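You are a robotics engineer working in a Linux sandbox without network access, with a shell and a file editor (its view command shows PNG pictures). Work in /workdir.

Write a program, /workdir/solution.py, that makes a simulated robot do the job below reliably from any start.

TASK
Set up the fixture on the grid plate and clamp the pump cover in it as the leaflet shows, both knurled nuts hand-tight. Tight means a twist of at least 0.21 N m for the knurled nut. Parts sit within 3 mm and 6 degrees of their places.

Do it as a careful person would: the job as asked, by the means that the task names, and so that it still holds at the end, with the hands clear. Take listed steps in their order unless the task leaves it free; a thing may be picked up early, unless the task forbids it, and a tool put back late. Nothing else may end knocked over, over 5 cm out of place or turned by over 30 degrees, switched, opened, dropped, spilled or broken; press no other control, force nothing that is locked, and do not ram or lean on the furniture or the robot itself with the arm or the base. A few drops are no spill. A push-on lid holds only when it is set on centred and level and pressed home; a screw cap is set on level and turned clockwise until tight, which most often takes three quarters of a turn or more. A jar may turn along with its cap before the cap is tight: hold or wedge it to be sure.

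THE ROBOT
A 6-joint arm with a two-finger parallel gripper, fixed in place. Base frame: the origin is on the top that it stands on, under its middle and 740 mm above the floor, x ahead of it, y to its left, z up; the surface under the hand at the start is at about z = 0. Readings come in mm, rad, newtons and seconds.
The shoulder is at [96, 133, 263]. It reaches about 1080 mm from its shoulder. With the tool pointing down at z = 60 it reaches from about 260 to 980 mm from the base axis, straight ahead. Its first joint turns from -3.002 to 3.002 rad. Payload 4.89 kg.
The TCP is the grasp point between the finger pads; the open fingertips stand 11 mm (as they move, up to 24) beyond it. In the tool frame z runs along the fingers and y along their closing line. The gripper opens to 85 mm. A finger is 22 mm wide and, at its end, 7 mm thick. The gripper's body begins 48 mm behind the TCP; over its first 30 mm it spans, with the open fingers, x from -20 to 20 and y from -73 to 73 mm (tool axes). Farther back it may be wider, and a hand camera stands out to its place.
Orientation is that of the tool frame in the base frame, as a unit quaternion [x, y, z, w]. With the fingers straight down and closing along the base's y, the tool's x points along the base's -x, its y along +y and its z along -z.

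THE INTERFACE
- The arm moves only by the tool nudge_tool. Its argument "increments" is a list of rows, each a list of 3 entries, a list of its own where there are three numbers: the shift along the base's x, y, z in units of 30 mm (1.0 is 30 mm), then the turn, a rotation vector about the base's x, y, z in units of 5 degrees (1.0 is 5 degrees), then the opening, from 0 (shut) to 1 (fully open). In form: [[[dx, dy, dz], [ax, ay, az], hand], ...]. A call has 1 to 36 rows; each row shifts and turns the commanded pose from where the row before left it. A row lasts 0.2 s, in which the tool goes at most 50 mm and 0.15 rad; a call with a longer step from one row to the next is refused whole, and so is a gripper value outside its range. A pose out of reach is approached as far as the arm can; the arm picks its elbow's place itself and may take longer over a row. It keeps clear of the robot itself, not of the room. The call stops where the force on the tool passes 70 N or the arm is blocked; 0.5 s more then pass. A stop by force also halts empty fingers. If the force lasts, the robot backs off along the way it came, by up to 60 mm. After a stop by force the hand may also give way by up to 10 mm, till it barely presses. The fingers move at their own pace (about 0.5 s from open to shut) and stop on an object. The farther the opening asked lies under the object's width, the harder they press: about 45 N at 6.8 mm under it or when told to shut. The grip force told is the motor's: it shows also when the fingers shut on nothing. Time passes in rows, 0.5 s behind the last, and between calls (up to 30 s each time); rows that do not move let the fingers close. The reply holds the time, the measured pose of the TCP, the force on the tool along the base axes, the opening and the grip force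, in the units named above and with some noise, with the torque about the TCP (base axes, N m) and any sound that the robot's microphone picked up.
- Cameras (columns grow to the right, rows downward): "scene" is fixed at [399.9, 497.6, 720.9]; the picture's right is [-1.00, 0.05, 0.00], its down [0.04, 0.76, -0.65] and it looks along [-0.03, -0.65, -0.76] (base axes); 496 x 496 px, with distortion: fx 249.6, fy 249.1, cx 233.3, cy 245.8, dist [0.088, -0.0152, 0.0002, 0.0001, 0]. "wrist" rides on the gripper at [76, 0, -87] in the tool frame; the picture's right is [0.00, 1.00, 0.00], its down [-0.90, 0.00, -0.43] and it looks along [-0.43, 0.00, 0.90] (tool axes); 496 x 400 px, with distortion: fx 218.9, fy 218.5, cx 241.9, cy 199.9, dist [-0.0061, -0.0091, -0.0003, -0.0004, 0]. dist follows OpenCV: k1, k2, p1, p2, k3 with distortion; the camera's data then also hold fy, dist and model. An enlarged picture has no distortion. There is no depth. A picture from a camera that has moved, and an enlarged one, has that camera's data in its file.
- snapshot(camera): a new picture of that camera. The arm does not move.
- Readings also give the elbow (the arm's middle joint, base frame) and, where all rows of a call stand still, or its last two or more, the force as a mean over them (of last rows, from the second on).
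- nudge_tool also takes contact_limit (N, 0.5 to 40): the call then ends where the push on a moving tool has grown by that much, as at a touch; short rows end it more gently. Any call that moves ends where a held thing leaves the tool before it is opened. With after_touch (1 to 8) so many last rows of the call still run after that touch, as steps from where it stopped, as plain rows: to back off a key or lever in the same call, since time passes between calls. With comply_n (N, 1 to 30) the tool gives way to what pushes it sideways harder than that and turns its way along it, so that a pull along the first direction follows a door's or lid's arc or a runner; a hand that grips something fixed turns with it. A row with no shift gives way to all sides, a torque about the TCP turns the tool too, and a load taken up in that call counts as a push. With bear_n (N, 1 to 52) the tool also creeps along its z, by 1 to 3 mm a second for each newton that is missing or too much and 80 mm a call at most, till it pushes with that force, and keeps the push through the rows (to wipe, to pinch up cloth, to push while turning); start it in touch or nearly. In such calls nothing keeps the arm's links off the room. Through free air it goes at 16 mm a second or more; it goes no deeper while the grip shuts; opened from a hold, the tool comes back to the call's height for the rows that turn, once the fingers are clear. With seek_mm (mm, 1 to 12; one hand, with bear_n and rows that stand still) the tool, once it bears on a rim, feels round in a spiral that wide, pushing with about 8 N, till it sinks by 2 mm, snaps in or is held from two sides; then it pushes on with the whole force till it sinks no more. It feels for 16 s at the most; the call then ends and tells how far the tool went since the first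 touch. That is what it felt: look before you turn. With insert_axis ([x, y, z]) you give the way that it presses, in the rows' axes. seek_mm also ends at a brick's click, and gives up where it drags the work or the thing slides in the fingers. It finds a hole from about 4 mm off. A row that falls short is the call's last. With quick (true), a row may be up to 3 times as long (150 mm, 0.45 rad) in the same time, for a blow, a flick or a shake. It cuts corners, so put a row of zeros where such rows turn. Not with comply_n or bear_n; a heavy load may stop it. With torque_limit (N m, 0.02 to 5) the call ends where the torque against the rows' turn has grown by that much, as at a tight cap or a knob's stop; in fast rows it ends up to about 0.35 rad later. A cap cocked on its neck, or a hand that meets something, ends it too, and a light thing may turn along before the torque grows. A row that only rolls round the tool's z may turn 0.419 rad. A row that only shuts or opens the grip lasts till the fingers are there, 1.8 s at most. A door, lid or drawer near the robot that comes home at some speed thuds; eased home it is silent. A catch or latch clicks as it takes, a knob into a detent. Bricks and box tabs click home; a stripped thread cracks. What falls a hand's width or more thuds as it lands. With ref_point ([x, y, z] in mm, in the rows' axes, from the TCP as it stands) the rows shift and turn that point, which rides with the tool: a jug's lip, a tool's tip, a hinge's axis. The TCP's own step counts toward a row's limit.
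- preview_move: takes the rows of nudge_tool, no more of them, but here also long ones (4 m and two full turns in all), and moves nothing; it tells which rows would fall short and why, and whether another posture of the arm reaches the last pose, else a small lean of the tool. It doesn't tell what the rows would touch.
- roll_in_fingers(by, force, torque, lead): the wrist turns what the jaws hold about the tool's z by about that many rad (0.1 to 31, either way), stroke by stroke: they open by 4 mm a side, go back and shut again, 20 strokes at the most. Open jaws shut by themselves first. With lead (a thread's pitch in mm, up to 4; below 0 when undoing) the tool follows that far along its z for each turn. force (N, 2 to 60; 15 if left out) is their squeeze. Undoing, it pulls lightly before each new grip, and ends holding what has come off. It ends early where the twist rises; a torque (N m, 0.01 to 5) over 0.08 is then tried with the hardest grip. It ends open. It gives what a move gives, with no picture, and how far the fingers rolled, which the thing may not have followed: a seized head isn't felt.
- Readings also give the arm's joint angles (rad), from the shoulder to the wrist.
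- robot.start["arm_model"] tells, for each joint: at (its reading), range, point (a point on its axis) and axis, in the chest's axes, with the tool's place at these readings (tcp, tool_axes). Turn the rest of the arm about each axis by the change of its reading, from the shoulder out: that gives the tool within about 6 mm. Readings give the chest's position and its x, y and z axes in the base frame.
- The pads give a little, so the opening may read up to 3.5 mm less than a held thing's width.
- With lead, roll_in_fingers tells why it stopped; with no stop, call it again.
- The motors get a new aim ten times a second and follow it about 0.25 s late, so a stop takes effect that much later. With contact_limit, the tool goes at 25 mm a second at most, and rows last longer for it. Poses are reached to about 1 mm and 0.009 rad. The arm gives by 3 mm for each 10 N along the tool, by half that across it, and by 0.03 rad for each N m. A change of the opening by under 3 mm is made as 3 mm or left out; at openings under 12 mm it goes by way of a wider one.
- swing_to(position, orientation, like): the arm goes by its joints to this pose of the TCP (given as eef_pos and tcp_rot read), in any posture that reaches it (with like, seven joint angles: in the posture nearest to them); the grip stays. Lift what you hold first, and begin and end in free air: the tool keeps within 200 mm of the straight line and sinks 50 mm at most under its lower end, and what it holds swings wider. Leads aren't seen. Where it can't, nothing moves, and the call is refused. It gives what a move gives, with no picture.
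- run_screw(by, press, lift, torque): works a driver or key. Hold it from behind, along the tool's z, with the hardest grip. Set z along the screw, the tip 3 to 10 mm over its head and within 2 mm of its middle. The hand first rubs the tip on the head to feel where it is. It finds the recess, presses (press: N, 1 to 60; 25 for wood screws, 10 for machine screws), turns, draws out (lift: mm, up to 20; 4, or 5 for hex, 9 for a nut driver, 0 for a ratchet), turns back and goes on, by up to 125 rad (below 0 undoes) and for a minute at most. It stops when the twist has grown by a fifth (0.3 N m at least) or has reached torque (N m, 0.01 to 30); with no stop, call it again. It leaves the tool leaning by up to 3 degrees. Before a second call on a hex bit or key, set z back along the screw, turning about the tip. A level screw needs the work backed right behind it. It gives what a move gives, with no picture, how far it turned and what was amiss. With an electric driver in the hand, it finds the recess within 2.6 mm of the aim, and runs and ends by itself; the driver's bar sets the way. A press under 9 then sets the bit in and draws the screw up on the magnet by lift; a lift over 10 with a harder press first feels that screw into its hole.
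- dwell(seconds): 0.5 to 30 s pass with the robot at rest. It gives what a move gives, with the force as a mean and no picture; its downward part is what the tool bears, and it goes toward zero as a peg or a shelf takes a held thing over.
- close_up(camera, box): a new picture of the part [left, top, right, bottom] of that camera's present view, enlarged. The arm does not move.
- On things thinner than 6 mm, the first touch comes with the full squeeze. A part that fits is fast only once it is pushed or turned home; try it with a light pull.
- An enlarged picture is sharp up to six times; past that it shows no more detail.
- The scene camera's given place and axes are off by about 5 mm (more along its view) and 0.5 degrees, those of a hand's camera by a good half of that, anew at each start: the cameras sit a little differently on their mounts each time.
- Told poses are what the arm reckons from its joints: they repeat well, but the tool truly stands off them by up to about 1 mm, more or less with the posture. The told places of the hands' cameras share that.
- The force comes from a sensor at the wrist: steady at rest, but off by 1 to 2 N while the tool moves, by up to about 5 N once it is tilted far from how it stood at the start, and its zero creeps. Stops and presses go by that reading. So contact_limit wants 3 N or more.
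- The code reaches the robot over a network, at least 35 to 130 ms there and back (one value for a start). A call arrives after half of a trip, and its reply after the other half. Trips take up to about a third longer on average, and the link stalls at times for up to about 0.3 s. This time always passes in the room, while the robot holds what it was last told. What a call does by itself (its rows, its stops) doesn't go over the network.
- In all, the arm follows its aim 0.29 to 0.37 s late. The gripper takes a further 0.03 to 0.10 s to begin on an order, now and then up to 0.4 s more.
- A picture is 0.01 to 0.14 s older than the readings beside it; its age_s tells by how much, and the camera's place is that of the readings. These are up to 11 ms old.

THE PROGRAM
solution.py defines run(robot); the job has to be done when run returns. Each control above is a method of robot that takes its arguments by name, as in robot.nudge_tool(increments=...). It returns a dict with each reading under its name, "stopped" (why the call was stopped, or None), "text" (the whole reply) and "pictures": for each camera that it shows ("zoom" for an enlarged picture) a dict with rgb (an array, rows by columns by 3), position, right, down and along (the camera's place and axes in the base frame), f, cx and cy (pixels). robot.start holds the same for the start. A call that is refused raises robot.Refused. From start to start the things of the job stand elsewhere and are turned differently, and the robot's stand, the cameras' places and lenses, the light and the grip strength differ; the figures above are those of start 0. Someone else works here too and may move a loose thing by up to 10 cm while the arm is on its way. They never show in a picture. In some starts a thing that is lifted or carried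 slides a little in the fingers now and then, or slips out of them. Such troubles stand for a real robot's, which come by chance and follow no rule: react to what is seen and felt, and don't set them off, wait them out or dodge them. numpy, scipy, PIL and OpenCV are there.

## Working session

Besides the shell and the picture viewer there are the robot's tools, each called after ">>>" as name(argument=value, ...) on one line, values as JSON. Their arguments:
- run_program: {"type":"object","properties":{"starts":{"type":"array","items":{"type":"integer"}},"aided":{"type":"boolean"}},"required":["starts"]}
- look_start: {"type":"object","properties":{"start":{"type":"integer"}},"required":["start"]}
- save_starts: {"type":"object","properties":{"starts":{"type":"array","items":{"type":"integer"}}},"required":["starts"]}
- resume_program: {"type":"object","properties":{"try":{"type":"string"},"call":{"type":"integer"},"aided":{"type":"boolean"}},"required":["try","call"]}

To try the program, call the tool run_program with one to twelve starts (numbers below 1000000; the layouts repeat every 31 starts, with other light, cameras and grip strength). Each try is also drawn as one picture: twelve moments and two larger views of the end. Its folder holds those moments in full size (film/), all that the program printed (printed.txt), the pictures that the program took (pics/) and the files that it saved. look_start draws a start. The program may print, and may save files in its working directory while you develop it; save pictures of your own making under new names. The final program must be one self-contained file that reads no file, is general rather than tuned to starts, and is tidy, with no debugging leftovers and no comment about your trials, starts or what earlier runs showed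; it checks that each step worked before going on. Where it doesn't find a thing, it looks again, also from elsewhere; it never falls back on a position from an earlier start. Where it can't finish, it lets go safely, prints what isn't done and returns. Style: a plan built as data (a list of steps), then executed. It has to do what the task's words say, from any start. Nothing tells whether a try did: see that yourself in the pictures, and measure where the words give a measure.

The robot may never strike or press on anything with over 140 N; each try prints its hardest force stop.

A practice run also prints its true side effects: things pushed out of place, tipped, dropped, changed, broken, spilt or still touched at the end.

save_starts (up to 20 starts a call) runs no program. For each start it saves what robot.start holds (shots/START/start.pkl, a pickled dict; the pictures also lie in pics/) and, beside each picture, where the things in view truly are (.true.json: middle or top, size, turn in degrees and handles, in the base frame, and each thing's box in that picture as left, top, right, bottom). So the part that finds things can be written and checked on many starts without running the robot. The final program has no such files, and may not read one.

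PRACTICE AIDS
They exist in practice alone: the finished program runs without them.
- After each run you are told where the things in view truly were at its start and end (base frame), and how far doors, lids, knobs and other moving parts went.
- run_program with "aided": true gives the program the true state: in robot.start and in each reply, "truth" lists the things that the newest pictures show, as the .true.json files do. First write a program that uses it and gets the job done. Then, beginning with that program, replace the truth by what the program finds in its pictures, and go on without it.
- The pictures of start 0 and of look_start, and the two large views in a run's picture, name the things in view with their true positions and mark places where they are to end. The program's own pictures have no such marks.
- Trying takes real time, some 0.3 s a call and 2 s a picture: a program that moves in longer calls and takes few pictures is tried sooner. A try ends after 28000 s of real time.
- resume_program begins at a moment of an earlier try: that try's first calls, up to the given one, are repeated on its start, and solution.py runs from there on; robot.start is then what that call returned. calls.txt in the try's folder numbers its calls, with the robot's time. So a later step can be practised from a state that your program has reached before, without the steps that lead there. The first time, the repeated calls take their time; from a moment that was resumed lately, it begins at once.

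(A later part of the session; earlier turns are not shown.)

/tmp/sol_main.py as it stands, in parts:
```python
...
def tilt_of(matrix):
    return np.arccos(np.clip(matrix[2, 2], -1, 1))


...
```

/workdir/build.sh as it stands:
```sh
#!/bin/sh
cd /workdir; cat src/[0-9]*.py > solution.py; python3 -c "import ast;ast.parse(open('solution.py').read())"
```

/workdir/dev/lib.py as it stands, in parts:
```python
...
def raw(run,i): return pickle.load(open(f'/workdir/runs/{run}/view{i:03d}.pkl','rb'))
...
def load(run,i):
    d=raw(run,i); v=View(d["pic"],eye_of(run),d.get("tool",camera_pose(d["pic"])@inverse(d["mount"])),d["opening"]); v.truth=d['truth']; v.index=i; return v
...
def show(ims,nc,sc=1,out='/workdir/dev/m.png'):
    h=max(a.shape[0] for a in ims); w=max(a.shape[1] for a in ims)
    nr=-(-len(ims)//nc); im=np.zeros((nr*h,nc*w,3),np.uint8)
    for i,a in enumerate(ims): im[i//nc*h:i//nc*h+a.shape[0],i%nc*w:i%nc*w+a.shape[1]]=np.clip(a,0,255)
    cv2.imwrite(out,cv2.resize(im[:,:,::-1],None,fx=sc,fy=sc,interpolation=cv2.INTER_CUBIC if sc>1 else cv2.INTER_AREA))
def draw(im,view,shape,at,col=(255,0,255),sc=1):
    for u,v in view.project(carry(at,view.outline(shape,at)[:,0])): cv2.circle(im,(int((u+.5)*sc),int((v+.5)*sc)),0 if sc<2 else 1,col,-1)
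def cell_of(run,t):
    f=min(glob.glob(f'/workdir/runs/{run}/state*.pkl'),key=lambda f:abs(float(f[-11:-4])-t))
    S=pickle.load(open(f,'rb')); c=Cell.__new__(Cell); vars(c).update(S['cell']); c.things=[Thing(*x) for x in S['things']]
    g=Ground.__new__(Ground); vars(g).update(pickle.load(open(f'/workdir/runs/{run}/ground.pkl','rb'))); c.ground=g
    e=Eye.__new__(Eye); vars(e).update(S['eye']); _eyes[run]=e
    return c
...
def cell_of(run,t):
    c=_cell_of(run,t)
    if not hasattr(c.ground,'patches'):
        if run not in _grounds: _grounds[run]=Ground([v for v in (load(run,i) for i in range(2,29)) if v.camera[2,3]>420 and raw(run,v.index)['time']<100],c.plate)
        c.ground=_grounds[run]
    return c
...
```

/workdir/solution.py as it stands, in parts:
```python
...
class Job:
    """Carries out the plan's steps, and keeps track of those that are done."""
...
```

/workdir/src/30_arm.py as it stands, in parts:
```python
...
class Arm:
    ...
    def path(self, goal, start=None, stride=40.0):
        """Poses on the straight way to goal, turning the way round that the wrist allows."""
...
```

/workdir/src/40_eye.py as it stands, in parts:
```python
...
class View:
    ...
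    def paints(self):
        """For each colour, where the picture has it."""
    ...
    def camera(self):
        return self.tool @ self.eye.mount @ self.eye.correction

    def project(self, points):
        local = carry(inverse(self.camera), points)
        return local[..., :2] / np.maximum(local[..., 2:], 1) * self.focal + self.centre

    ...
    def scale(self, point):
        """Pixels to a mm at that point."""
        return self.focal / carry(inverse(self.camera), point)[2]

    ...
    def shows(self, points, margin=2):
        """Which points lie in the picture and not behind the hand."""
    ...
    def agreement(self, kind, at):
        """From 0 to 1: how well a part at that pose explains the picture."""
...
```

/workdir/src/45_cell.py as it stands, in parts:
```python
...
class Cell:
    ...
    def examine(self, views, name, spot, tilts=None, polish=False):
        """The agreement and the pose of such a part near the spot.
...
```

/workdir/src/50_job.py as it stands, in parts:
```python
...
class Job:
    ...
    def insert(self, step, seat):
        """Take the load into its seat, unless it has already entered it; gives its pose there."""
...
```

>>> run_program(starts=[21,22,23,24,25])

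```text
start 21: the program ran to its end; ended at 827 s after 473 calls; force stops 0; side effects: none; picture: runs/045_start21/film.png
truly, at the start (base frame, mm): rest pad middle [623.0, 31.0, 14.0], turned 163.0 degrees; rest pad middle [928.0, -247.0, 14.0], turned -143.0 degrees; locating pin middle [893.0, -356.0, 20.0], turned -15.0 degrees; locating pin middle [598.0, -266.0, 20.0], turned 21.0 degrees; heel post middle [934.0, -8.0, 26.0], turned 68.0 degrees; heel post middle [537.0, -204.0, 26.0], turned 83.0 degrees; datum ball middle [736.0, -452.0, 25.0], turned -80.0 degrees; pump cover middle [277.0, 186.0, 17.0], turned -76.0 degrees; clamp strap middle [444.0, 167.0, 6.0], turned -46.0 degrees; thick washer middle [754.0, -74.0, 17.0], turned 141.0 degrees; clamp strap middle [670.0, 130.0, 6.0], turned 31.0 degrees; thick washer middle [718.0, -39.0, 17.0], turned 135.0 degrees; knurled nut middle [756.0, -167.0, 9.0], turned -15.0 degrees; knurled nut middle [788.0, -1.0, 9.0], turned -119.0 degrees; leaflet middle [391.0, -276.0, 133.0], turned 141.0 degrees
truly, at the end (base frame, mm): rest pad middle [565.0, -14.0, 22.0], turned -129.0 degrees; locating pin middle [622.0, -70.0, 28.0], turned -9.0 degrees; locating pin middle [509.0, -71.0, 28.0], turned 35.0 degrees; heel post middle [480.0, 14.0, 34.0], turned 34.0 degrees; heel post middle [650.0, -155.0, 34.0], turned 126.0 degrees; datum ball middle [509.0, 42.0, 33.0], turned -10.0 degrees; pump cover middle [565.0, -70.0, 53.0], turned -45.0 degrees; clamp strap middle [505.0, -9.0, 56.0], turned 135.0 degrees; clamp strap middle [627.0, -131.0, 56.0], turned -45.0 degrees; thick washer middle [622.0, -127.0, 65.0], turned 125.0 degrees; knurled nut middle [622.0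, -127.0, 77.0], turned -11.0 degrees; knurled nut middle [509.0, -14.0, 77.0], turned -128.0 degrees; leaflet middle [391.0, -276.0, 133.0], turned 141.0 degrees
The fixture is set up and the cover is clamped.

start 22: the program ran to its end; ended at 1374 s after 1242 calls; force stops 0; side effects: none; picture: runs/045_start22/film.png
truly, at the start (base frame, mm): rest pad middle [682.0, -419.0, 14.0], turned 26.0 degrees; rest pad middle [672.0, -373.0, 14.0], turned 54.0 degrees; locating pin middle [712.0, -391.0, 20.0], turned -121.0 degrees; locating pin middle [624.0, -397.0, 20.0], turned 20.0 degrees; heel post middle [924.0, -286.0, 26.0], turned -156.0 degrees; heel post middle [654.0, -544.0, 26.0], turned -118.0 degrees; datum ball middle [899.0, -337.0, 25.0], turned -28.0 degrees; pump cover middle [319.0, -48.0, 17.0], turned -139.0 degrees; clamp strap middle [634.0, -3.0, 6.0], turned -75.0 degrees; clamp strap middle [416.0, -238.0, 6.0], turned -75.0 degrees; knurled nut middle [459.0, 46.0, 9.0], turned 22.0 degrees; knurled nut middle [663.0, -91.0, 9.0], turned -48.0 degrees; leaflet middle [316.0, -390.0, 133.0], turned 127.0 degrees
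truly, at the end (base frame, mm): heel post middle [924.0, -286.0, 26.0], turned -156.0 degrees; pump cover middle [319.0, -48.0, 17.0], turned -139.0 degrees; clamp strap middle [634.0, -3.0, 6.0], turned -75.0 degrees; clamp strap middle [416.0, -238.0, 6.0], turned -75.0 degrees; knurled nut middle [459.0, 46.0, 9.0], turned 22.0 degrees; knurled nut middle [663.0, -91.0, 9.0], turned -48.0 degrees
locating pin: it was not found
locating pin: it was not found
locating pin: it was not found
locating pin: it was not found
locating pin: it was not found
locating pin: it was not found
locating pin: it was not found
locating pin: it was not found
Stopped: the locating pin gives too much trouble
Not done: fit the locating pin at (-40, -40)
Not done: press the pump cover at (0, 0)
Not done: fit the heel post at (-120, 0)
Not done: fit the heel post at (120, 0)
Not done: fit the clamp strap at (-86, 0)
Not done: fit the clamp strap at (86, 0)
Not done: fit the thick washer at (-80, 0)
Not done: fit the thick washer at (80, 0)
Not done: screw the knurled nut at (-80, 0)
Not done: screw the knurled nut at (80, 0)
Not done: fit the datum ball at (120, -40)

start 23: the program ran to its end; ended at 798 s after 425 calls; force stops 0; side effects: none; picture: runs/045_start23/film.png
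truly, at the start (base frame, mm): rest pad middle [907.0, -225.0, 14.0], turned 104.0 degrees; rest pad middle [520.0, -257.0, 14.0], turned 8.0 degrees; locating pin middle [723.0, -96.0, 20.0], turned 134.0 degrees; locating pin middle [673.0, -453.0, 20.0], turned 59.0 degrees; heel post middle [543.0, -298.0, 26.0], turned -139.0 degrees; heel post middle [656.0, -69.0, 26.0], turned -152.0 degrees; datum ball middle [922.0, -472.0, 25.0], turned -132.0 degrees; pump cover middle [399.0, 29.0, 17.0], turned 66.0 degrees; clamp strap middle [699.0, 52.0, 6.0], turned -2.0 degrees; clamp strap middle [557.0, 100.0, 6.0], turned -72.0 degrees; thick washer middle [753.0, -145.0, 17.0], turned 135.0 degrees; knurled nut middle [780.0, -78.0, 9.0], turned 10.0 degrees; knurled nut middle [409.0, -190.0, 9.0], turned -142.0 degrees; leaflet middle [336.0, -346.0, 133.0], turned 132.0 degrees
truly, at the end (base frame, mm): rest pad middle [601.0, -120.0, 22.0], turned 98.0 degrees; locating pin middle [544.0, -177.0, 28.0], turned 124.0 degrees; locating pin middle [657.0, -177.0, 28.0], turned 92.0 degrees; heel post middle [686.0, -262.0, 34.0], turned -76.0 degrees; heel post middle [516.0, -92.0, 34.0], turned 136.0 degrees; datum ball middle [545.0, -63.0, 33.0], turned 151.0 degrees; pump cover middle [601.0, -176.0, 53.0], turned 135.0 degrees; clamp strap middle [662.0, -237.0, 56.0], turned -45.0 degrees; clamp strap middle [540.0, -116.0, 56.0], turned 135.0 degrees; thick washer middle [657.0, -233.0, 65.0], turned 129.0 degrees; knurled nut middle [658.0, -233.0, 77.0], turned 1.0 degrees; knurled nut middle [544.0, -120.0, 77.0], turned -126.0 degrees; leaflet middle [336.0, -346.0, 133.0], turned 132.0 degrees
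The fixture is set up and the cover is clamped.

start 24: the program ran to its end; ended at 1197 s after 796 calls; force stops 0; side effects: none; picture: runs/045_start24/film.png
truly, at the start (base frame, mm): rest pad middle [590.0, -276.0, 14.0], turned 72.0 degrees; rest pad middle [706.0, -500.0, 14.0], turned -130.0 degrees; locating pin middle [840.0, -92.0, 20.0], turned -32.0 degrees; locating pin middle [711.0, -340.0, 10.0], turned 47.0 degrees; heel post middle [919.0, -233.0, 26.0], turned -32.0 degrees; heel post middle [595.0, -372.0, 26.0], turned 164.0 degrees; datum ball middle [646.0, -387.0, 25.0], turned -34.0 degrees; pump cover middle [338.0, -14.0, 17.0], turned 1.0 degrees; clamp strap middle [707.0, 73.0, 6.0], turned -1.0 degrees; thick washer middle [788.0, -180.0, 17.0], turned 135.0 degrees; clamp strap middle [691.0, -45.0, 6.0], turned 161.0 degrees; thick washer middle [753.0, -145.0, 17.0], turned 135.0 degrees; knurled nut middle [895.0, -115.0, 9.0], turned -128.0 degrees; knurled nut middle [475.0, 192.0, 9.0], turned 74.0 degrees; leaflet middle [326.0, -315.0, 133.0], turned 140.0 degrees
truly, at the end (base frame, mm): rest pad middle [601.0, -120.0, 22.0], turned -105.0 degrees; locating pin middle [545.0, -176.0, 28.0], turned -30.0 degrees; locating pin middle [658.0, -177.0, 28.0], turned -146.0 degrees; heel post middle [516.0, -92.0, 34.0], turned -43.0 degrees; heel post middle [686.0, -262.0, 34.0], turned 135.0 degrees; datum ball middle [544.0, -64.0, 33.0], turned 42.0 degrees; pump cover middle [601.0, -176.0, 53.0], turned -45.0 degrees; clamp strap middle [541.0, -116.0, 56.0], turned 135.0 degrees; clamp strap middle [662.0, -238.0, 56.0], turned -45.0 degrees; thick washer middle [657.0, -233.0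, 65.0], turned 113.0 degrees; knurled nut middle [658.0, -233.0, 77.0], turned -153.0 degrees; knurled nut middle [544.0, -120.0, 77.0], turned 34.0 degrees; leaflet middle [326.0, -315.0, 133.0], turned 140.0 degrees
locating pin: it was not found
locating pin: it was not found
locating pin: it is not where it was last seen
The fixture is set up and the cover is clamped.

start 25: the program ran to its end; ended at 796 s after 461 calls; force stops 0; side effects: none; picture: runs/045_start25/film.png
truly, at the start (base frame, mm): rest pad middle [757.0, -167.0, 14.0], turned -146.0 degrees; rest pad middle [556.0, -220.0, 14.0], turned -107.0 degrees; locating pin middle [651.0, -216.0, 20.0], turned 61.0 degrees; locating pin middle [601.0, -110.0, 20.0], turned 43.0 degrees; heel post middle [953.0, -300.0, 26.0], turned -26.0 degrees; heel post middle [722.0, -367.0, 26.0], turned -29.0 degrees; datum ball middle [645.0, -411.0, 25.0], turned 57.0 degrees; pump cover middle [292.0, -362.0, 17.0], turned -86.0 degrees; clamp strap middle [257.0, -150.0, 6.0], turned -143.0 degrees; thick washer middle [685.0, -170.0, 17.0], turned 180.0 degrees; clamp strap middle [471.0, -38.0, 6.0], turned 159.0 degrees; thick washer middle [635.0, -170.0, 17.0], turned 180.0 degrees; knurled nut middle [468.0, -444.0, 9.0], turned 71.0 degrees; knurled nut middle [466.0, -175.0, 9.0], turned 169.0 degrees; leaflet middle [573.0, -600.0, 133.0], turned -176.0 degrees
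truly, at the end (base frame, mm): rest pad middle [510.0, -260.0, 22.0], turned -129.0 degrees; locating pin middle [510.0, -340.0, 28.0], turned 56.0 degrees; locating pin middle [590.0, -260.0, 28.0], turned 29.0 degrees; heel post middle [430.0, -300.0, 34.0], turned 3.0 degrees; heel post middle [670.0, -300.0, 34.0], turned -15.0 degrees; datum ball middle [430.0, -260.0, 33.0], turned 40.0 degrees; pump cover middle [549.0, -300.0, 53.0], turned 0.0 degrees; clamp strap middle [464.0, -300.0, 56.0], turned -180.0 degrees; clamp strap middle [636.0, -300.0, 56.0], turned 0.0 degrees; thick washer middle [630.0, -300.0, 65.0], turned 171.0 degrees; knurled nut middle [470.0, -300.0, 77.0], turned 54.0 degrees; knurled nut middle [630.0, -300.0, 77.0], turned 163.0 degrees; leaflet middle [573.0, -600.0, 133.0], turned -176.0 degrees
knurled nut: stopped in row 3: the held thing left the tool; the commanded pose is now the measured one
The fixture is set up and the cover is clamped.
```

```bash
cd /workdir; sh build.sh; cat >> solution.py <<'EOF'

ATTEMPTS = 3
_att = Job.attempt
def _a(self, step):
    if step.kind == 'pump cover': raise SystemExit
    return _att(self, step)
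Job.attempt = _a
EOF
```

```text
(no output)
```

>>> run_program(starts=[22,24], aided=true)

```text
start 22: the program ran to its end; ended at 420 s after 415 calls; force stops 0; side effects: none; picture: runs/046_start22/film.png
truly, at the start (base frame, mm): rest pad middle [682.0, -419.0, 14.0], turned 26.0 degrees; rest pad middle [672.0, -373.0, 14.0], turned 54.0 degrees; locating pin middle [712.0, -391.0, 20.0], turned -121.0 degrees; locating pin middle [624.0, -397.0, 20.0], turned 20.0 degrees; heel post middle [924.0, -286.0, 26.0], turned -156.0 degrees; heel post middle [654.0, -544.0, 26.0], turned -118.0 degrees; datum ball middle [899.0, -337.0, 25.0], turned -28.0 degrees; pump cover middle [319.0, -48.0, 17.0], turned -139.0 degrees; clamp strap middle [634.0, -3.0, 6.0], turned -75.0 degrees; clamp strap middle [416.0, -238.0, 6.0], turned -75.0 degrees; knurled nut middle [459.0, 46.0, 9.0], turned 22.0 degrees; knurled nut middle [663.0, -91.0, 9.0], turned -48.0 degrees; leaflet middle [316.0, -390.0, 133.0], turned 127.0 degrees
truly, at the end (base frame, mm): locating pin middle [550.0, 119.0, 10.0], turned -150.0 degrees; locating pin middle [509.0, -212.0, 28.0], turned 20.0 degrees; heel post middle [924.0, -286.0, 26.0], turned -156.0 degrees; pump cover middle [319.0, -48.0, 17.0], turned -139.0 degrees; clamp strap middle [634.0, -3.0, 6.0], turned -75.0 degrees; thick washer middle [753.0, -216.0, 17.0], turned 135.0 degrees; clamp strap middle [416.0, -238.0, 6.0], turned -75.0 degrees; thick washer middle [718.0, -180.0, 17.0], turned 135.0 degrees; knurled nut middle [459.0, 46.0, 9.0], turned 22.0 degrees; knurled nut middle [663.0, -91.0, 9.0], turned -48.0 degrees
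rest pad: stopped in row 3: the held thing left the tool; the commanded pose is now the measured one
locating pin: it is not where it was last seen
Stopped: the locating pin gives too much trouble
Not done: fit the locating pin at (-40, -40)
Not done: press the pump cover at (0, 0)
Not done: fit the heel post at (-120, 0)
Not done: fit the heel post at (120, 0)
Not done: fit the clamp strap at (-86, 0)
Not done: fit the clamp strap at (86, 0)
Not done: fit the thick washer at (-80, 0)
Not done: fit the thick washer at (80, 0)
Not done: screw the knurled nut at (-80, 0)
Not done: screw the knurled nut at (80, 0)
Not done: fit the datum ball at (120, -40)

start 24: the program ran to its end; ended at 317 s after 297 calls; force stops 0; side effects: none; picture: runs/046_start24/film.png
truly, at the start (base frame, mm): rest pad middle [590.0, -276.0, 14.0], turned 72.0 degrees; rest pad middle [706.0, -500.0, 14.0], turned -130.0 degrees; locating pin middle [840.0, -92.0, 20.0], turned -32.0 degrees; locating pin middle [711.0, -340.0, 10.0], turned 47.0 degrees; heel post middle [919.0, -233.0, 26.0], turned -32.0 degrees; heel post middle [595.0, -372.0, 26.0], turned 164.0 degrees; datum ball middle [646.0, -387.0, 25.0], turned -34.0 degrees; pump cover middle [338.0, -14.0, 17.0], turned 1.0 degrees; clamp strap middle [707.0, 73.0, 6.0], turned -1.0 degrees; thick washer middle [788.0, -180.0, 17.0], turned 135.0 degrees; clamp strap middle [691.0, -45.0, 6.0], turned 161.0 degrees; thick washer middle [753.0, -145.0, 17.0], turned 135.0 degrees; knurled nut middle [895.0, -115.0, 9.0], turned -128.0 degrees; knurled nut middle [475.0, 192.0, 9.0], turned 74.0 degrees; leaflet middle [326.0, -315.0, 133.0], turned 140.0 degrees
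truly, at the end (base frame, mm): rest pad middle [601.0, -233.0, 22.0], turned 69.0 degrees; rest pad middle [601.0, -120.0, 22.0], turned -113.0 degrees; locating pin middle [544.0, -177.0, 28.0], turned -73.0 degrees; locating pin middle [658.0, -177.0, 28.0], turned 41.0 degrees; heel post middle [919.0, -233.0, 26.0], turned -32.0 degrees; heel post middle [595.0, -372.0, 26.0], turned 164.0 degrees; datum ball middle [646.0, -387.0, 25.0], turned -34.0 degrees; pump cover middle [338.0, -14.0, 17.0], turned 1.0 degrees; thick washer middle [788.0, -180.0, 17.0], turned 135.0 degrees; clamp strap middle [691.0, -45.0, 6.0], turned 161.0 degrees; thick washer middle [753.0, -145.0, 17.0], turned 135.0 degrees; knurled nut middle [895.0, -115.0, 9.0], turned -128.0 degrees; knurled nut middle [475.0, 192.0, 9.0], turned 74.0 degrees; leaflet middle [326.0, -315.0, 133.0], turned 140.0 degrees
locating pin: it was not found
```

```bash
cd /workdir && for s in 22 24; do grep -E "^sighting|^  inspect|^=====|^TROUBLE|^grasp" runs/046_start$s/log.txt | grep -v -E "sighting (heel|clamp|thick|knurled|datum|pump)" | cut -c1-135; echo; done; ls runs/045_start22/pics | sed -n '18,30p' | tr '\n' ' '
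```

```text
  inspect 21 [('pad', 0.44, 167), ('her', 0.45, 90), ('pad', 0.62, 18), ('her', 0.89, 0)]
  inspect 23 [('pad', 0.39, 98), ('her', 0.44, 90), ('pad', 0.61, 23), ('her', 0.91, 0)]
sighting rest pad 0.92 [671.43, -372.85, 13.46] 0.0 False
sighting rest pad 0.88 [680.82, -418.44, 13.46] 0.0 False
sighting locating pin 0.81 [623.42, -396.58, 19.46] 0.0 False
  inspect 25 [('all', 0.21, 93), ('all', 0.79, 0)]
===== rest pad (-40, 40, -14) 155.5
grasp rest pad lean 0.0 tip [0.0, 0.0, 16.9] open 34.0 [565.38, -268.69, 7.46] 0.0
===== rest pad (40, -40, -14) 181.5
grasp rest pad lean 10.0 tip [6.45, -3.72, 18.56] open 29.51 [565.25, -155.56, 7.46] 0.0
TROUBLE stopped in row 3: the held thing left the tool; the commanded pose is now the measured one
sighting rest pad 1.74 [684.02, -386.79, 27.46] 0.0 True
  inspect 41 [('pad', 0.34, 8), ('pad', 0.41, 180), ('pad', 0.76, 90), ('pad', 0.76, 90)]
sighting locating pin 1.64 [687.47, -340.57, 33.46] 0.0 True
  inspect 43 [('pin', 0.43, 40), ('pin', 0.55, 79), ('pin', 0.55, 79), ('pin', 0.72, 90)]
===== rest pad (40, -40, -14) 227.1
grasp rest pad lean 0.0 tip [6.0, 0.0, 20.5] open 31.23 [525.31, -372.13, -0.54] 90.0
sighting rest pad 1.73 [527.09, -373.08, 27.46] 0.0 True
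  inspect 50 [('pad', 0.41, 180), ('pad', 0.83, 90), ('pad', 0.84, 90)]
===== rest pad (40, -40, -14) 260.7
grasp rest pad lean 35.0 tip [1.31, -0.0, 19.58] open 34.0 [565.25, -155.56, 7.46] 0.0
===== locating pin (40, 40, -14) 287.5
grasp locating pin lean 0.0 tip [0.0, 0.0, 16.6] open 34.0 [508.75, -212.19, 7.46] 0.0
===== locating pin (-40, -40, -14) 310.3
grasp locating pin lean 0.0 tip [8.0, -0.0, 20.0] open 51.79 [537.31, -384.13, -0.54] 90.0
sighting locating pin 1.58 [533.59, -380.05, 33.46] 0.0 True
  inspect 64 [('pin', 0.54, 78), ('pin', 0.74, 90), ('pin', 0.74, 90), ('pin', 0.74, 90)]
===== locating pin (-40, -40, -14) 347.0
grasp locating pin lean 40.0 tip [0.89, 0.0, 18.95] open 34.0 [621.88, -212.06, 7.46] 0.0
TROUBLE it is not where it was last seen
sighting locating pin 1.56 [487.26, -350.74, 33.46] 0.0 True
  inspect 69 [('pin', 0.75, 90)]
===== locating pin (-40, -40, -14) 377.1
grasp locating pin lean 0.0 tip [6.0, 0.0, 1.0] open 25.8 [553.31, 119.87, -0.54] 90.0
sighting locating pin 1.6 [548.77, 121.05, 33.46] 0.0 True
  inspect 76 [('pin', 0.44, 11), ('pin', 0.76, 90)]

sighting rest pad 0.95 [705.92, -499.84, 13.76] 0.0 False
  inspect 21 [('pad', 0.42, 173), ('her', 0.46, 90), ('pad', 0.59, 21), ('her', 0.91, 0)]
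  inspect 23 [('pad', 0.4, 168), ('her', 0.45, 90), ('pad', 0.6, 22), ('her', 0.91, 0)]
sighting rest pad 0.87 [590.06, -277.03, 13.76] 0.0 False
sighting locating pin 0.85 [840.17, -92.19, 19.76] 0.0 False
  inspect 25 [('all', 0.21, 93), ('all', 0.79, 0)]
===== rest pad (-40, 40, -14) 142.3
grasp rest pad lean 10.0 tip [7.2, 1.93, 18.56] open 31.48 [600.78, -233.76, 7.76] 0.0
===== rest pad (40, -40, -14) 166.2
grasp rest pad lean 0.0 tip [0.0, 0.0, 16.9] open 34.0 [600.87, -120.62, 7.76] 0.0
===== locating pin (40, 40, -14) 191.0
grasp locating pin lean 0.0 tip [-0.0, -0.0, 16.6] open 34.0 [544.25, -177.14, 7.76] 0.0
===== locating pin (-40, -40, -14) 212.0
TROUBLE it was not found
sighting locating pin 0.68 [704.78, -326.36, 31.76] 90.0 True
  inspect 49 [('pin', 0.34, 141), ('pin', 0.34, 66), ('pin', 0.69, 90), ('pin', 0.69, 90)]
===== locating pin (-40, -40, -14) 262.0
grasp locating pin lean 0.0 tip [6.0, 0.0, 21.0] open 34.0 [560.82, 58.81, -0.24] 90.0
sighting locating pin 1.56 [560.06, 59.86, 33.76] 0.0 True
  inspect 56 [('pin', 0.37, 0), ('pin', 0.76, 90)]
===== locating pin (-40, -40, -14) 297.2
grasp locating pin lean 50.0 tip [0.01, 0.0, 17.88] open 34.0 [657.39, -177.23, 7.76] 0.0

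029_zoom.png 034_zoom.json 034_zoom.png 038_zoom.json 038_zoom.png 042_zoom.json 042_zoom.png 047_zoom.json 047_zoom.png 052_zoom.json 052_zoom.png 056_zoom.json 056_zoom.png 
```

```bash
cd /workdir && cat > /tmp/t.py <<'EOF'
import sys,time; sys.path.insert(0,'/workdir/dev')
from lib import *
ims=[]
for run,p in (('046_start22',(712,-391,14)),('046_start24',(711,-340,10))):
    c=cell_of(run,150); p=np.array(p,float)
    vs=[v for v in (load(run,i) for i in range(2,36)) if v.camera[2,3]>420 and v.shows(p) and raw(run,v.index)['time']<156][:3]
    print(run,[(v.index,round(float(v.scale(p)),2)) for v in vs])
    for v in (vs*3)[:3]:
        u=v.project(p); im=cv2.getRectSubPix(v.rgb,(110,110),tuple(u.tolist())); m=cv2.getRectSubPix(v.paints['brass']*255,(110,110),tuple(u.tolist()))
        ims+= [im,np.dstack([m]*3)]
    print(c.examine(vs,'locating pin',p)[0], c.examine(vs,'locating pin',p,(0,90))[0])
show(ims,6,1.6)
EOF
python3 /tmp/t.py
```

```text
046_start22 [(7, 0.87), (8, 0.88), (11, 1.18)]
0.788094972747145 0.7917118150555714
046_start24 [(7, 0.88), (8, 0.89), (11, 1.22)]
0.4865459255054117 0.625433260926913
```

View /workdir/dev/m.png

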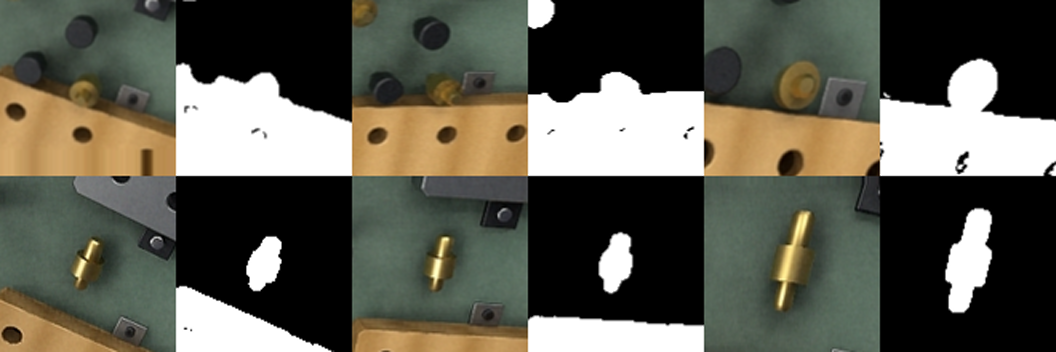

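```bash
cd /workdir && cat > /tmp/t.py <<'EOF'
import sys,time; sys.path.insert(0,'/workdir/dev')
from lib import *
ims=[]
for run,t,i in (('046_start24',262,49),('046_start22',347,64)):
    c=cell_of(run,t); th=[x for x in c.things if x.name=='locating pin' and tilt_of(x.at)>1][0]
    for k in (i,i+1):
        v=load(run,k); u=v.project(th.middle); im=np.ascontiguousarray(cv2.resize(v.rgb,None,fx=2,fy=2,interpolation=cv2.INTER_CUBIC).clip(0,255).astype(np.uint8))
        raw_=im.copy(); draw(im,v,th.shape,th.at,sc=2)
        ims.append(cv2.getRectSubPix(im,(400,400),tuple((2*u).tolist()))); print(v.agreement(th.kind,th.at),v.scale(th.middle))
show(ims,4,0.75)
EOF
python3 /tmp/t.py
```

```text
0.7290727867046257 3.6273592170294275
0.6412741386877401 3.728981051941709
0.6546503517600469 3.71520435059394
0.7614970137635753 3.6769454732299964
```

View /workdir/dev/m.png

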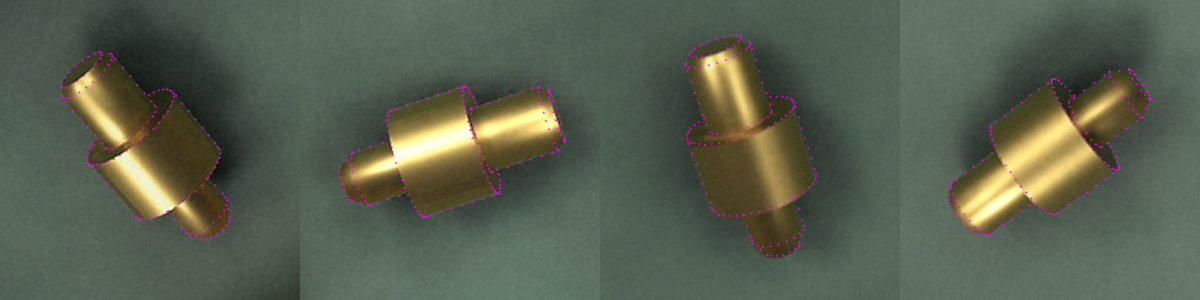

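```bash
cd /workdir && ls && wc -l src/*.py && cat build.sh final.sh && ls dev runs | head -120
```

```text
build.sh
dev
final.sh
old
pics
runs
shots
solution.py
src
src_bak_2028
start0
   54 src/00_head.py
   30 src/05_debug.py
  201 src/10_geom.py
  101 src/20_things.py
  187 src/30_arm.py
  437 src/40_eye.py
  119 src/45_cell.py
  190 src/48_room.py
  649 src/50_job.py
 1968 total
#!/bin/sh
cd /workdir; cat src/[0-9]*.py > solution.py; python3 -c "import ast;ast.parse(open('solution.py').read())"
#!/bin/sh
cd /workdir; python3 - <<'PY'
import glob,re,ast
s=''.join(open(f).read() for f in sorted(glob.glob('src/[0-9]*.py')) if '05_' not in f)
s=re.sub(r'^( *)if DEBUG:\n(\1 +.*\n)+','',s,flags=re.M)
s=re.sub(r'^ *if DEBUG: .*\n','',s,flags=re.M)
ast.parse(s); assert 'DEBUG' not in s
open('solution.py','w').write(s.rstrip()+'\n')
PY
dev:
a.png
b.png
b0.txt
b1.txt
ball.png
base.py
bb.sh
bench.pkl
benchA.py
benchB.py
cal0.npy
cal0.py
col.py
cover.png
det.py
dims.py
e1.py
ed.py
exp_cycle.py
exp_head.py
fit0.py
h-90.png
h0.png
h90.png
heel.png
inject.py
leaf.py
lib.py
m.png
mk_exp.sh
mkbench.py
mont.py
mos.py
moved.py
nut.png
odd.py
pad.png
pin.png
plan.py
plan2.py
rack.py
resume.py
s1.png
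s2.png
stud.png
sum.py
t.py
t1.py
t2.py
t3.py
t4.py
t5.py
t6.py
t7.py
tile.py
trk.py
util.py
views.py
washer.png

runs:
002_start1
003_start0
004_start0
005_start0
006_start0
007_start0
008_start0
008_start1
009_start0
010_start1
010_start2
010_start3
010_start4
010_start5
010_start6
010_start7
011_start1
012_start1
013_start1
014_start0
014_start1
014_start2
014_start4
015_start2
015_start3
015_start4
015_start5
015_start6
015_start7
016_start7
017_start7
018_start7
019_start0
020_start4
021_start3
022_start3
023_start3
023_start5
023_start6
023_start7
023_start8
023_start9
024_start3
025_start3
026_start3
027_start3
028_start3
029_start10
029_start11
029_start12
029_start13
029_start14
029_start15
030_start10
031_start10
032_start31
032_start33
032_start35
```

```bash
cd /workdir && cat src/00_head.py src/05_debug.py src/10_geom.py src/20_things.py
```

```text
"""Set up the pump cover fixture on the grid plate and clamp the cover in it.

Lengths are in mm and angles in rad. A pose is a 4 x 4 matrix. The plate's frame has its
origin in the middle of its top face, x to the right and y to the back as the leaflet draws
it (the labelled side is the front). A part's frame has its origin under its middle, z up.
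"""
from collections import Counter, namedtuple
from contextlib import suppress
from functools import cached_property
from itertools import chain, cycle, islice, product
from operator import itemgetter

import cv2
import numpy as np
from scipy.ndimage import map_coordinates
from scipy.optimize import least_squares
from scipy.spatial import KDTree
from scipy.spatial.transform import Rotation

UP = np.array([0.0, 0.0, 1.0])
DEG = np.pi / 180
first = itemgetter(0)

# ---------------------------------------------------------------- the plan

# seat and yaw: where the part ends up, in the plate's frame.
Step = namedtuple("Step", "action kind seat yaw")

PLAN = [
    Step("fit", "rest pad", (-40, 40, -14), 0),
    Step("fit", "rest pad", (40, -40, -14), 0),
    Step("fit", "locating pin", (40, 40, -14), 0),
    Step("fit", "locating pin", (-40, -40, -14), 0),
    Step("press", "pump cover", (0, 0, 14), 0),
    Step("fit", "heel post", (-120, 0, -14), 0),
    Step("fit", "heel post", (120, 0, -14), 0),
    Step("fit", "clamp strap", (-86, 0, 28), 0),
    Step("fit", "clamp strap", (86, 0, 28), np.pi),
    Step("fit", "thick washer", (-80, 0, 40), 0),
    Step("fit", "thick washer", (80, 0, 40), 0),
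    Step("screw", "knurled nut", (-80, 0, 46), 0),
    Step("screw", "knurled nut", (80, 0, 46), 0),
    Step("fit", "datum ball", (120, -40, -14), 0),
]

TIGHT = 0.35  # N m, the twist to which the nuts are turned
ATTEMPTS = 8  # at each step
TIME_ALLOWED = 3000  # s


class Trouble(Exception):
    """A move or a check went wrong; the step can be tried again."""


DEBUG = True
import pickle as _pk
_count = [0]
def keep_view(view, reply):
    view.index = _count[0]; _count[0] += 1
    view.eye.truth = reply.get("truth")
    _pk.dump(dict(pic=reply["pictures"]["zoom"], mount=view.eye.mount, tool=view.tool, opening=view.opening, truth=reply.get("truth"), corr=view.eye.correction, time=view.eye.arm.state["time"]), open("view%03d.pkl" % view.index, "wb"))
def log(*a):
    with open("log.txt", "a") as f:
        print(*[np.round(np.float64(x), 2).tolist() if isinstance(x, (np.ndarray, float, np.floating)) else x for x in a], file=f)
say = log
def pp(T):
    return np.r_[T[:3, 3], np.degrees(rotvec(T))].round(2).tolist()
def tell(eye, thing):
    c = [t for t in getattr(eye, 'truth', None) or [] if t['name'] == thing.name]
    if c:
        t = min(c, key=lambda t: np.linalg.norm(thing.middle - t['centre']))
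        say('    truth', t['centre'], t['yaw'], t['tilt'], 'err', thing.middle - t['centre'], 'tilt', tilt_of(thing.at) / DEG)

def save_state(job, tag):
    c = job.cell
    import os, resource, time
    say('      mem', resource.getrusage(0).ru_maxrss // 1024, 'cpu', time.process_time())
    if not os.path.exists('ground.pkl'): _pk.dump(vars(c.ground), open('ground.pkl', 'wb'))
    _pk.dump(dict(arm={k: v for k, v in vars(job.arm).items() if k not in ('robot', 'state')},
                  eye={k: v for k, v in vars(job.scout.eye).items() if k != 'arm'},
                  cell={k: v for k, v in vars(c).items() if k not in ('ground', 'things')},
                  things=[(t.name, t.at) for t in c.things],
                  done=[(PLAN.index(s), c.things.index(t)) for s, t in job.done.items()], lead=job.lead),
             open('state%s_%07.1f.pkl' % (tag, job.arm.state['time']), 'wb'))
# ---------------------------------------------------------------- geometry

def pose(place=(0, 0, 0), turn=(0, 0, 0)):
    """The pose with that place and that rotation vector."""
    matrix = np.eye(4)
    matrix[:3, :3] = Rotation.from_rotvec(turn).as_matrix()
    matrix[:3, 3] = place
    return matrix


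def upright(place, yaw=0.0):
    return pose(place, yaw * UP)


def inverse(matrix):
    return np.linalg.inv(matrix)


def carry(matrix, points):
    """Points of a frame, in the frame that its pose is given in."""
    return np.asarray(points, float) @ matrix[:3, :3].T + matrix[:3, 3]


def shifted(matrix, by):
    return pose(by) @ matrix


def turned(matrix, turn, about):
    return pose(about, turn) @ pose(-np.asarray(about, float)) @ matrix


def rotvec(matrix):
    return Rotation.from_matrix(matrix[:3, :3]).as_rotvec()


def unit(vectors):
    return vectors / (np.linalg.norm(vectors, axis=-1, keepdims=True) + 1e-12)


def swing(start, end):
    """The rotation vector that takes one direction to another by the shortest way."""
    normal = np.cross(start, end)
    return unit(normal) * np.arctan2(np.linalg.norm(normal), np.dot(start, end))


def wrap(angle):
    return (angle + np.pi) % (2 * np.pi) - np.pi


def yaw_of(matrix):
    return np.arctan2(matrix[1, 0], matrix[0, 0])


def tilt_of(matrix):
    return np.arccos(np.clip(matrix[2, 2], -1, 1))


def tipped(place, yaw, tilt):
    """The pose whose z has tipped by that much towards yaw."""
    return upright(place, yaw) @ pose(turn=(0, tilt, 0))


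def hand_pose(place, yaw, lean=0.0):
    """Fingers down and the camera on the side away from yaw; a lean lifts the camera."""
    return tipped(place, yaw, np.pi + lean)


def lattice(*ranges):
    """All points whose coordinates are taken from these ranges."""
    return np.stack(np.meshgrid(*ranges, indexing="ij"), -1).reshape(-1, len(ranges)).astype(float)


def within(reach, step=1.0):
    """Numbers a step apart from -reach to reach, with 0 among them."""
    return step * np.arange(-int(reach / step), int(reach / step) + 1)


def apart(a, b):
    """How far points are apart, seen from above."""
    return np.linalg.norm(np.asarray(a)[..., :2] - np.asarray(b)[..., :2], axis=-1)


def ring(centre, radius, spacing=1.5):
    """Points and tangents (n x 2 x 3) of a level circle."""
    count = int(np.clip(2 * np.pi * radius / spacing, 16, 64))
    angle = np.linspace(0, 2 * np.pi, count, endpoint=False)
    out = np.c_[np.cos(angle), np.sin(angle), 0 * angle]
    return np.stack([np.asarray(centre) + radius * out, np.cross(UP, out)], 1)


def line(start, end, spacing=1.5):
    """Points and tangents (n x 2 x 3) of a straight edge."""
    start, way = np.asarray(start, float), np.subtract(end, start)
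    count = int(np.clip(np.linalg.norm(way) / spacing, 1, 40))
    points = start + np.outer((np.arange(count) + 0.5) / count, way)
    return np.stack([points, np.tile(unit(way), (count, 1))], 1)


def loop(corners):
    return np.concatenate([line(a, b) for a, b in zip(corners, np.roll(corners, -1, 0))])


def octagon(x, y, cut):
    return [(x, cut - y), (x, y - cut), (x - cut, y), (cut - x, y),
            (-x, y - cut), (-x, cut - y), (cut - x, -y), (x - cut, -y)]


class Shape:
    """A solid made of a turned profile, a flat convex slab and a ball, less its holes.

    profile: (radius, z) from the foot up; slab: (corners anticlockwise, bottom, top);
    holes: (x, y, radius, z of the mouth); ball: (radius, z).
    """

    def __init__(self, profile=None, slab=None, holes=(), ball=None, chamfer=0.8):
        self.profile = None if profile is None else np.array(profile, float)
        self.slab, self.holes, self.ball = slab, holes, ball
        creases = [ring((0, 0, z), r) for r, z in profile or ()]
        if slab:
            corners = np.array(slab[0], float)
            self.sides = unit(np.roll(corners, -1, 0) - corners) @ [[0, -1], [1, 0]]
            self.reach = (self.sides * corners).sum(1)
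            before = np.roll(self.sides, 1, 0)
            mitre = (self.sides + before) / (1 + (self.sides * before).sum(1))[:, None]
            for inset, z in ((0, slab[1]), (0, slab[2] - chamfer), (chamfer, slab[2])):
                creases.append(loop(np.c_[corners - inset * mitre, np.full(len(corners), z)]))
        for x, y, r, z in holes:
            creases += [ring((x, y, z - chamfer), r), ring((x, y, z), r + chamfer)]
        self.chamfer = chamfer
        self.creases = np.concatenate(creases)
        self.cloud = np.concatenate([self.creases[::2, 0], *self._skin()])
        low, high = self.cloud.min(0), self.cloud.max(0)
        self.box = np.array([[low * (1, 0, 1), high]])
        self.middle = (low + high) / 2 * UP
        inner = lattice(*np.linspace(low, high, 12)[1:-1].T)
        inner = inner[self.contains(inner, 1.2)]
        self.core = inner[np.linspace(0, len(inner) - 1, 40).astype(int)]

    def _skin(self):
        """Points on the faces between the creases."""
        if self.profile is not None:
            for z in np.arange(self.profile[0, 1] + 4, self.profile[-1, 1], 6):
                yield ring((0, 0, z), self._girth(z), 4)[:, 0]
        if self.slab:
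            corners, _, top = self.slab
            grid = lattice(*(within(reach, 5) for reach in np.max(corners, 0)), [top])
            yield grid[(grid[:, :2] @ self.sides.T <= self.reach).all(1)]
        if self.ball:
            radius, z = self.ball
            for angle in (-0.7, 0, 0.7, 1.5):
                yield ring((0, 0, z + radius * np.sin(angle)), radius * np.cos(angle), 4)[:, 0]

    def _girth(self, z):
        heights = self.profile[:, 1] + 1e-6 * np.arange(len(self.profile))
        return np.interp(z, heights, self.profile[:, 0], left=0, right=0)

    def contains(self, points, skin=0.05):
        xy, z = points[..., :2], points[..., 2]
        solid = np.zeros(z.shape, bool)
        if self.profile is not None:
            solid |= np.linalg.norm(xy, axis=-1) < self._girth(z) - skin
        if self.slab:
            inset = skin + np.maximum(0, z - self.slab[2] + self.chamfer)
            solid |= (((xy @ self.sides.T - self.reach).max(-1) < -inset)
                      & (z > self.slab[1]) & (z < self.slab[2]))
        if self.ball:
            solid |= np.linalg.norm(points - self.ball[1] * UP, axis=-1) < self.ball[0] - skin
        for x, y, r, mouth in self.holes:
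            flare = np.clip(z - mouth + self.chamfer, 0, self.chamfer)
            solid &= np.linalg.norm(xy - (x, y), axis=-1) > r + flare + skin
        return solid

    def _limbs(self, eye):
        """Where the round faces turn away from the eye."""
        if self.profile is not None:
            bearing, distance = np.arctan2(eye[1], eye[0]), np.hypot(*eye[:2]) + 1e-9
            for (r0, z0), (r1, z1) in zip(self.profile, self.profile[1:]):
                if z1 - z0 > 2:
                    cosine = (r0 + (r1 - r0) / (z1 - z0) * (eye[2] - z0)) / distance
                    for side in (-1, 1) if abs(cosine) < 0.9 else ():
                        angle = bearing + side * np.arccos(cosine)
                        out = np.array([np.cos(angle), np.sin(angle), 0])
                        yield line(r0 * out + z0 * UP, r1 * out + z1 * UP, 2)
        if self.ball:
            centre = self.ball[1] * UP
            facing = pose(turn=swing(UP, unit(eye - centre)))[:3, :3]
            yield ring((0, 0, 0), self.ball[0]) @ facing.T + [centre, (0, 0, 0)]

    def edges(self, eye):
        """Points and tangents of the edges that can be seen from eye."""
        edges = np.concatenate([self.creases, *self._limbs(eye)])
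        steps = np.geomspace(0.3, 60, 20)[:, None]
        rays = edges[:, :1] + unit(eye - edges[:, :1]) * steps
        return edges[~self.contains(rays).any(1)]

    def resting(self, at, spot):
        """The pose turned like at, with the shape's middle over spot and its underside on it."""
        lowest = carry(at, self.cloud)[:, 2].min()
        return shifted(at, spot - np.r_[carry(at, self.middle)[:2], lowest])


# ---------------------------------------------------------------- the things

PLATE_THICK = 22
STUD_TOP = 55
THREAD_PITCH = 1.25
STUDS = [(-80, 0, 0), (80, 0, 0)]
GRID = np.array([(x, y, 0) for x in range(-120, 121, 40) for y in (-40, 0, 40)
                 if (x, y, 0) not in STUDS], float)
GRID_RIMS = np.concatenate([ring(hole - depth * UP, radius) for hole in GRID
                            for radius, depth in ((6.2, 0.9), (7.1, 0))])
PLATE = Shape(slab=(octagon(145, 65, 4), -PLATE_THICK, 0))
PLATE_TABS = Shape(slab=(octagon(166, 12, 1), -PLATE_THICK, -10))
STUD = Shape([(7.5, 0), (7.5, 6), (4, 6), (4, STUD_TOP - 2), (3, STUD_TOP)])
PEG_SHOULDER = 14  # the washers wait on pegs
PEG = Shape([(7, 0), (7, PEG_SHOULDER), (3.2, PEG_SHOULDER), (3.2, 20)])
STRIP = Shape(slab=(octagon(54, 15, 1), 0, 5))  # it carries the two pegs
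LEAFLET_WIDTH = 420  # a tent card, with its origin in the middle of its front foot
LEAFLET = np.array([(x, y, z) for x in within(LEAFLET_WIDTH / 2, 15) for foot in (0, 193)
                    for y, z in np.linspace((foot, 0), (150, 265), 21)])

ROUND = np.arange(24) * 15 * DEG
LEANS = within(145, 5) * DEG

# A way to pinch a part, in its frame: the width there, the points midway between the
# fingers' contacts, and the turns that the tool may have.
Grip = namedtuple("Grip", "width contact turns")


def across(width, low, high, x=0, yaws=ROUND):
    """A grip on the sides, between two heights."""
    return Grip(width, lattice([x], [0], np.arange(low, high, 0.5) + 0.25),
                [hand_pose((0, 0, 0), yaw, lean) for yaw in yaws for lean in LEANS])


def endwise(length):
    """A grip on the top and the bottom of a part that has fallen on its side."""
    return Grip(length, lattice(within(2, 0.5), [0], [length / 2]),
                [upright((0, 0, 0), yaw) @ pose(turn=(side * np.pi / 2, 0, 0))
                 for yaw in ROUND for side in (1, -1)])


# floor: the least height of the fingertips when it stands; entry: how far over its seat it
# meets the fixture; rests: the tilts at which it can lie, in degrees; repeat: the turn after
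# which it looks the same (0 for round parts); spare: grips that only serve to move it.
Kind = namedtuple("Kind", "shape colour floor entry rests repeat grips spare")

KINDS = {
    "rest pad": Kind(
        Shape([(4.5, 0), (5.5, 1.2), (5.5, 14), (10, 14), (10, 27), (9, 28)]),
        "grey", floor=16.5, entry=14, rests=(0, 90, 180, 72), repeat=0,
        grips=[across(20, 14, 27)], spare=[across(11, 1, 13), endwise(28)]),
    "locating pin": Kind(
        Shape([(4.7, 0), (5.9, 1.5), (5.9, 14), (10, 14), (10, 28), (5, 28), (5, 37), (3.3, 40)]),
        "brass", floor=16.5, entry=14, rests=(0, 90), repeat=0,
        grips=[across(20, 14, 28)], spare=[across(11.8, 1, 13), across(10, 29, 37), endwise(40)]),
    "heel post": Kind(
        Shape([(4.5, 0), (5.4, 1.2), (5.4, 14), (10, 14), (10, 42), (4, 42), (4, 48), (2.3, 51)]),
        "red", floor=17, entry=14, rests=(0, 90), repeat=0,
        grips=[across(20, 14, 42)], spare=[across(10.8, 1, 13), endwise(51)]),
    "datum ball": Kind(
        Shape([(4.9, 0), (5.9, 1.2), (5.9, 14), (9, 14), (9, 24), (3.9, 24), (3.9, 35)],
              ball=(8, 42)),
        "grey", floor=16, entry=14, rests=(0, 93), repeat=0,
        grips=[across(18, 14, 24)], spare=[across(11.8, 1, 13), across(16, 40, 44), endwise(50)]),
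    "pump cover": Kind(
        Shape([(21, 14), (21, 33), (20, 34), (11.4, 34)], (octagon(55, 55, 8), 0, 14),
              [(40, 40, 5.3, 14), (-40, -40, 5.3, 14), (40, -40, 3.2, 14), (-40, 40, 3.2, 14)]),
        "grey", floor=16.5, entry=12, rests=(0,), repeat=np.pi,
        grips=[across(42, 14, 33)], spare=[]),
    "clamp strap": Kind(
        Shape(slab=([(-46, -12), (32, -12), (46, -6), (46, 6), (32, 12), (-46, 12)], 0, 12),
              holes=[(6, 0, 4.7, 12), (-34, 0, 4.7, 12)]),
        "blue", floor=2.5, entry=STUD_TOP - 28, rests=(0, 90), repeat=2 * np.pi,
        grips=[across(24, 0, 12, x, (0, np.pi)) for x in (0, -16, 16, -32)], spare=[endwise(12)]),
    "thick washer": Kind(
        Shape([(11, 0), (11, 5.4), (10.4, 6)], holes=[(0, 0, 4.25, 6)], chamfer=0.6),
        "grey", floor=0.8, entry=STUD_TOP - 40, rests=(0, 90), repeat=0,
        grips=[across(22, 0, 6)], spare=[endwise(6)]),
    "knurled nut": Kind(
        Shape([(5, 0), (8.3, 0), (9, 0.7), (9, 6.1), (15.1, 6.1), (15.8, 6.9), (15.8, 17.2),
               (15.2, 18)], holes=[(0, 0, 4.25, 18)], chamfer=0.3),
        "grey", floor=4.5, entry=STUD_TOP - 46, rests=(0, 42, 90, 180), repeat=0,
        grips=[across(31.5, 6, 17.5)], spare=[endwise(18)]),
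}


class Thing:
    """A part, where it was last seen."""

    def __init__(self, name, at):
        self.name, self.kind, self.shape, self.at = name, KINDS[name], KINDS[name].shape, at

    @property
    def middle(self):
        return carry(self.at, self.shape.middle)

    @property
    def cloud(self):
        return carry(self.at, self.shape.cloud)
```

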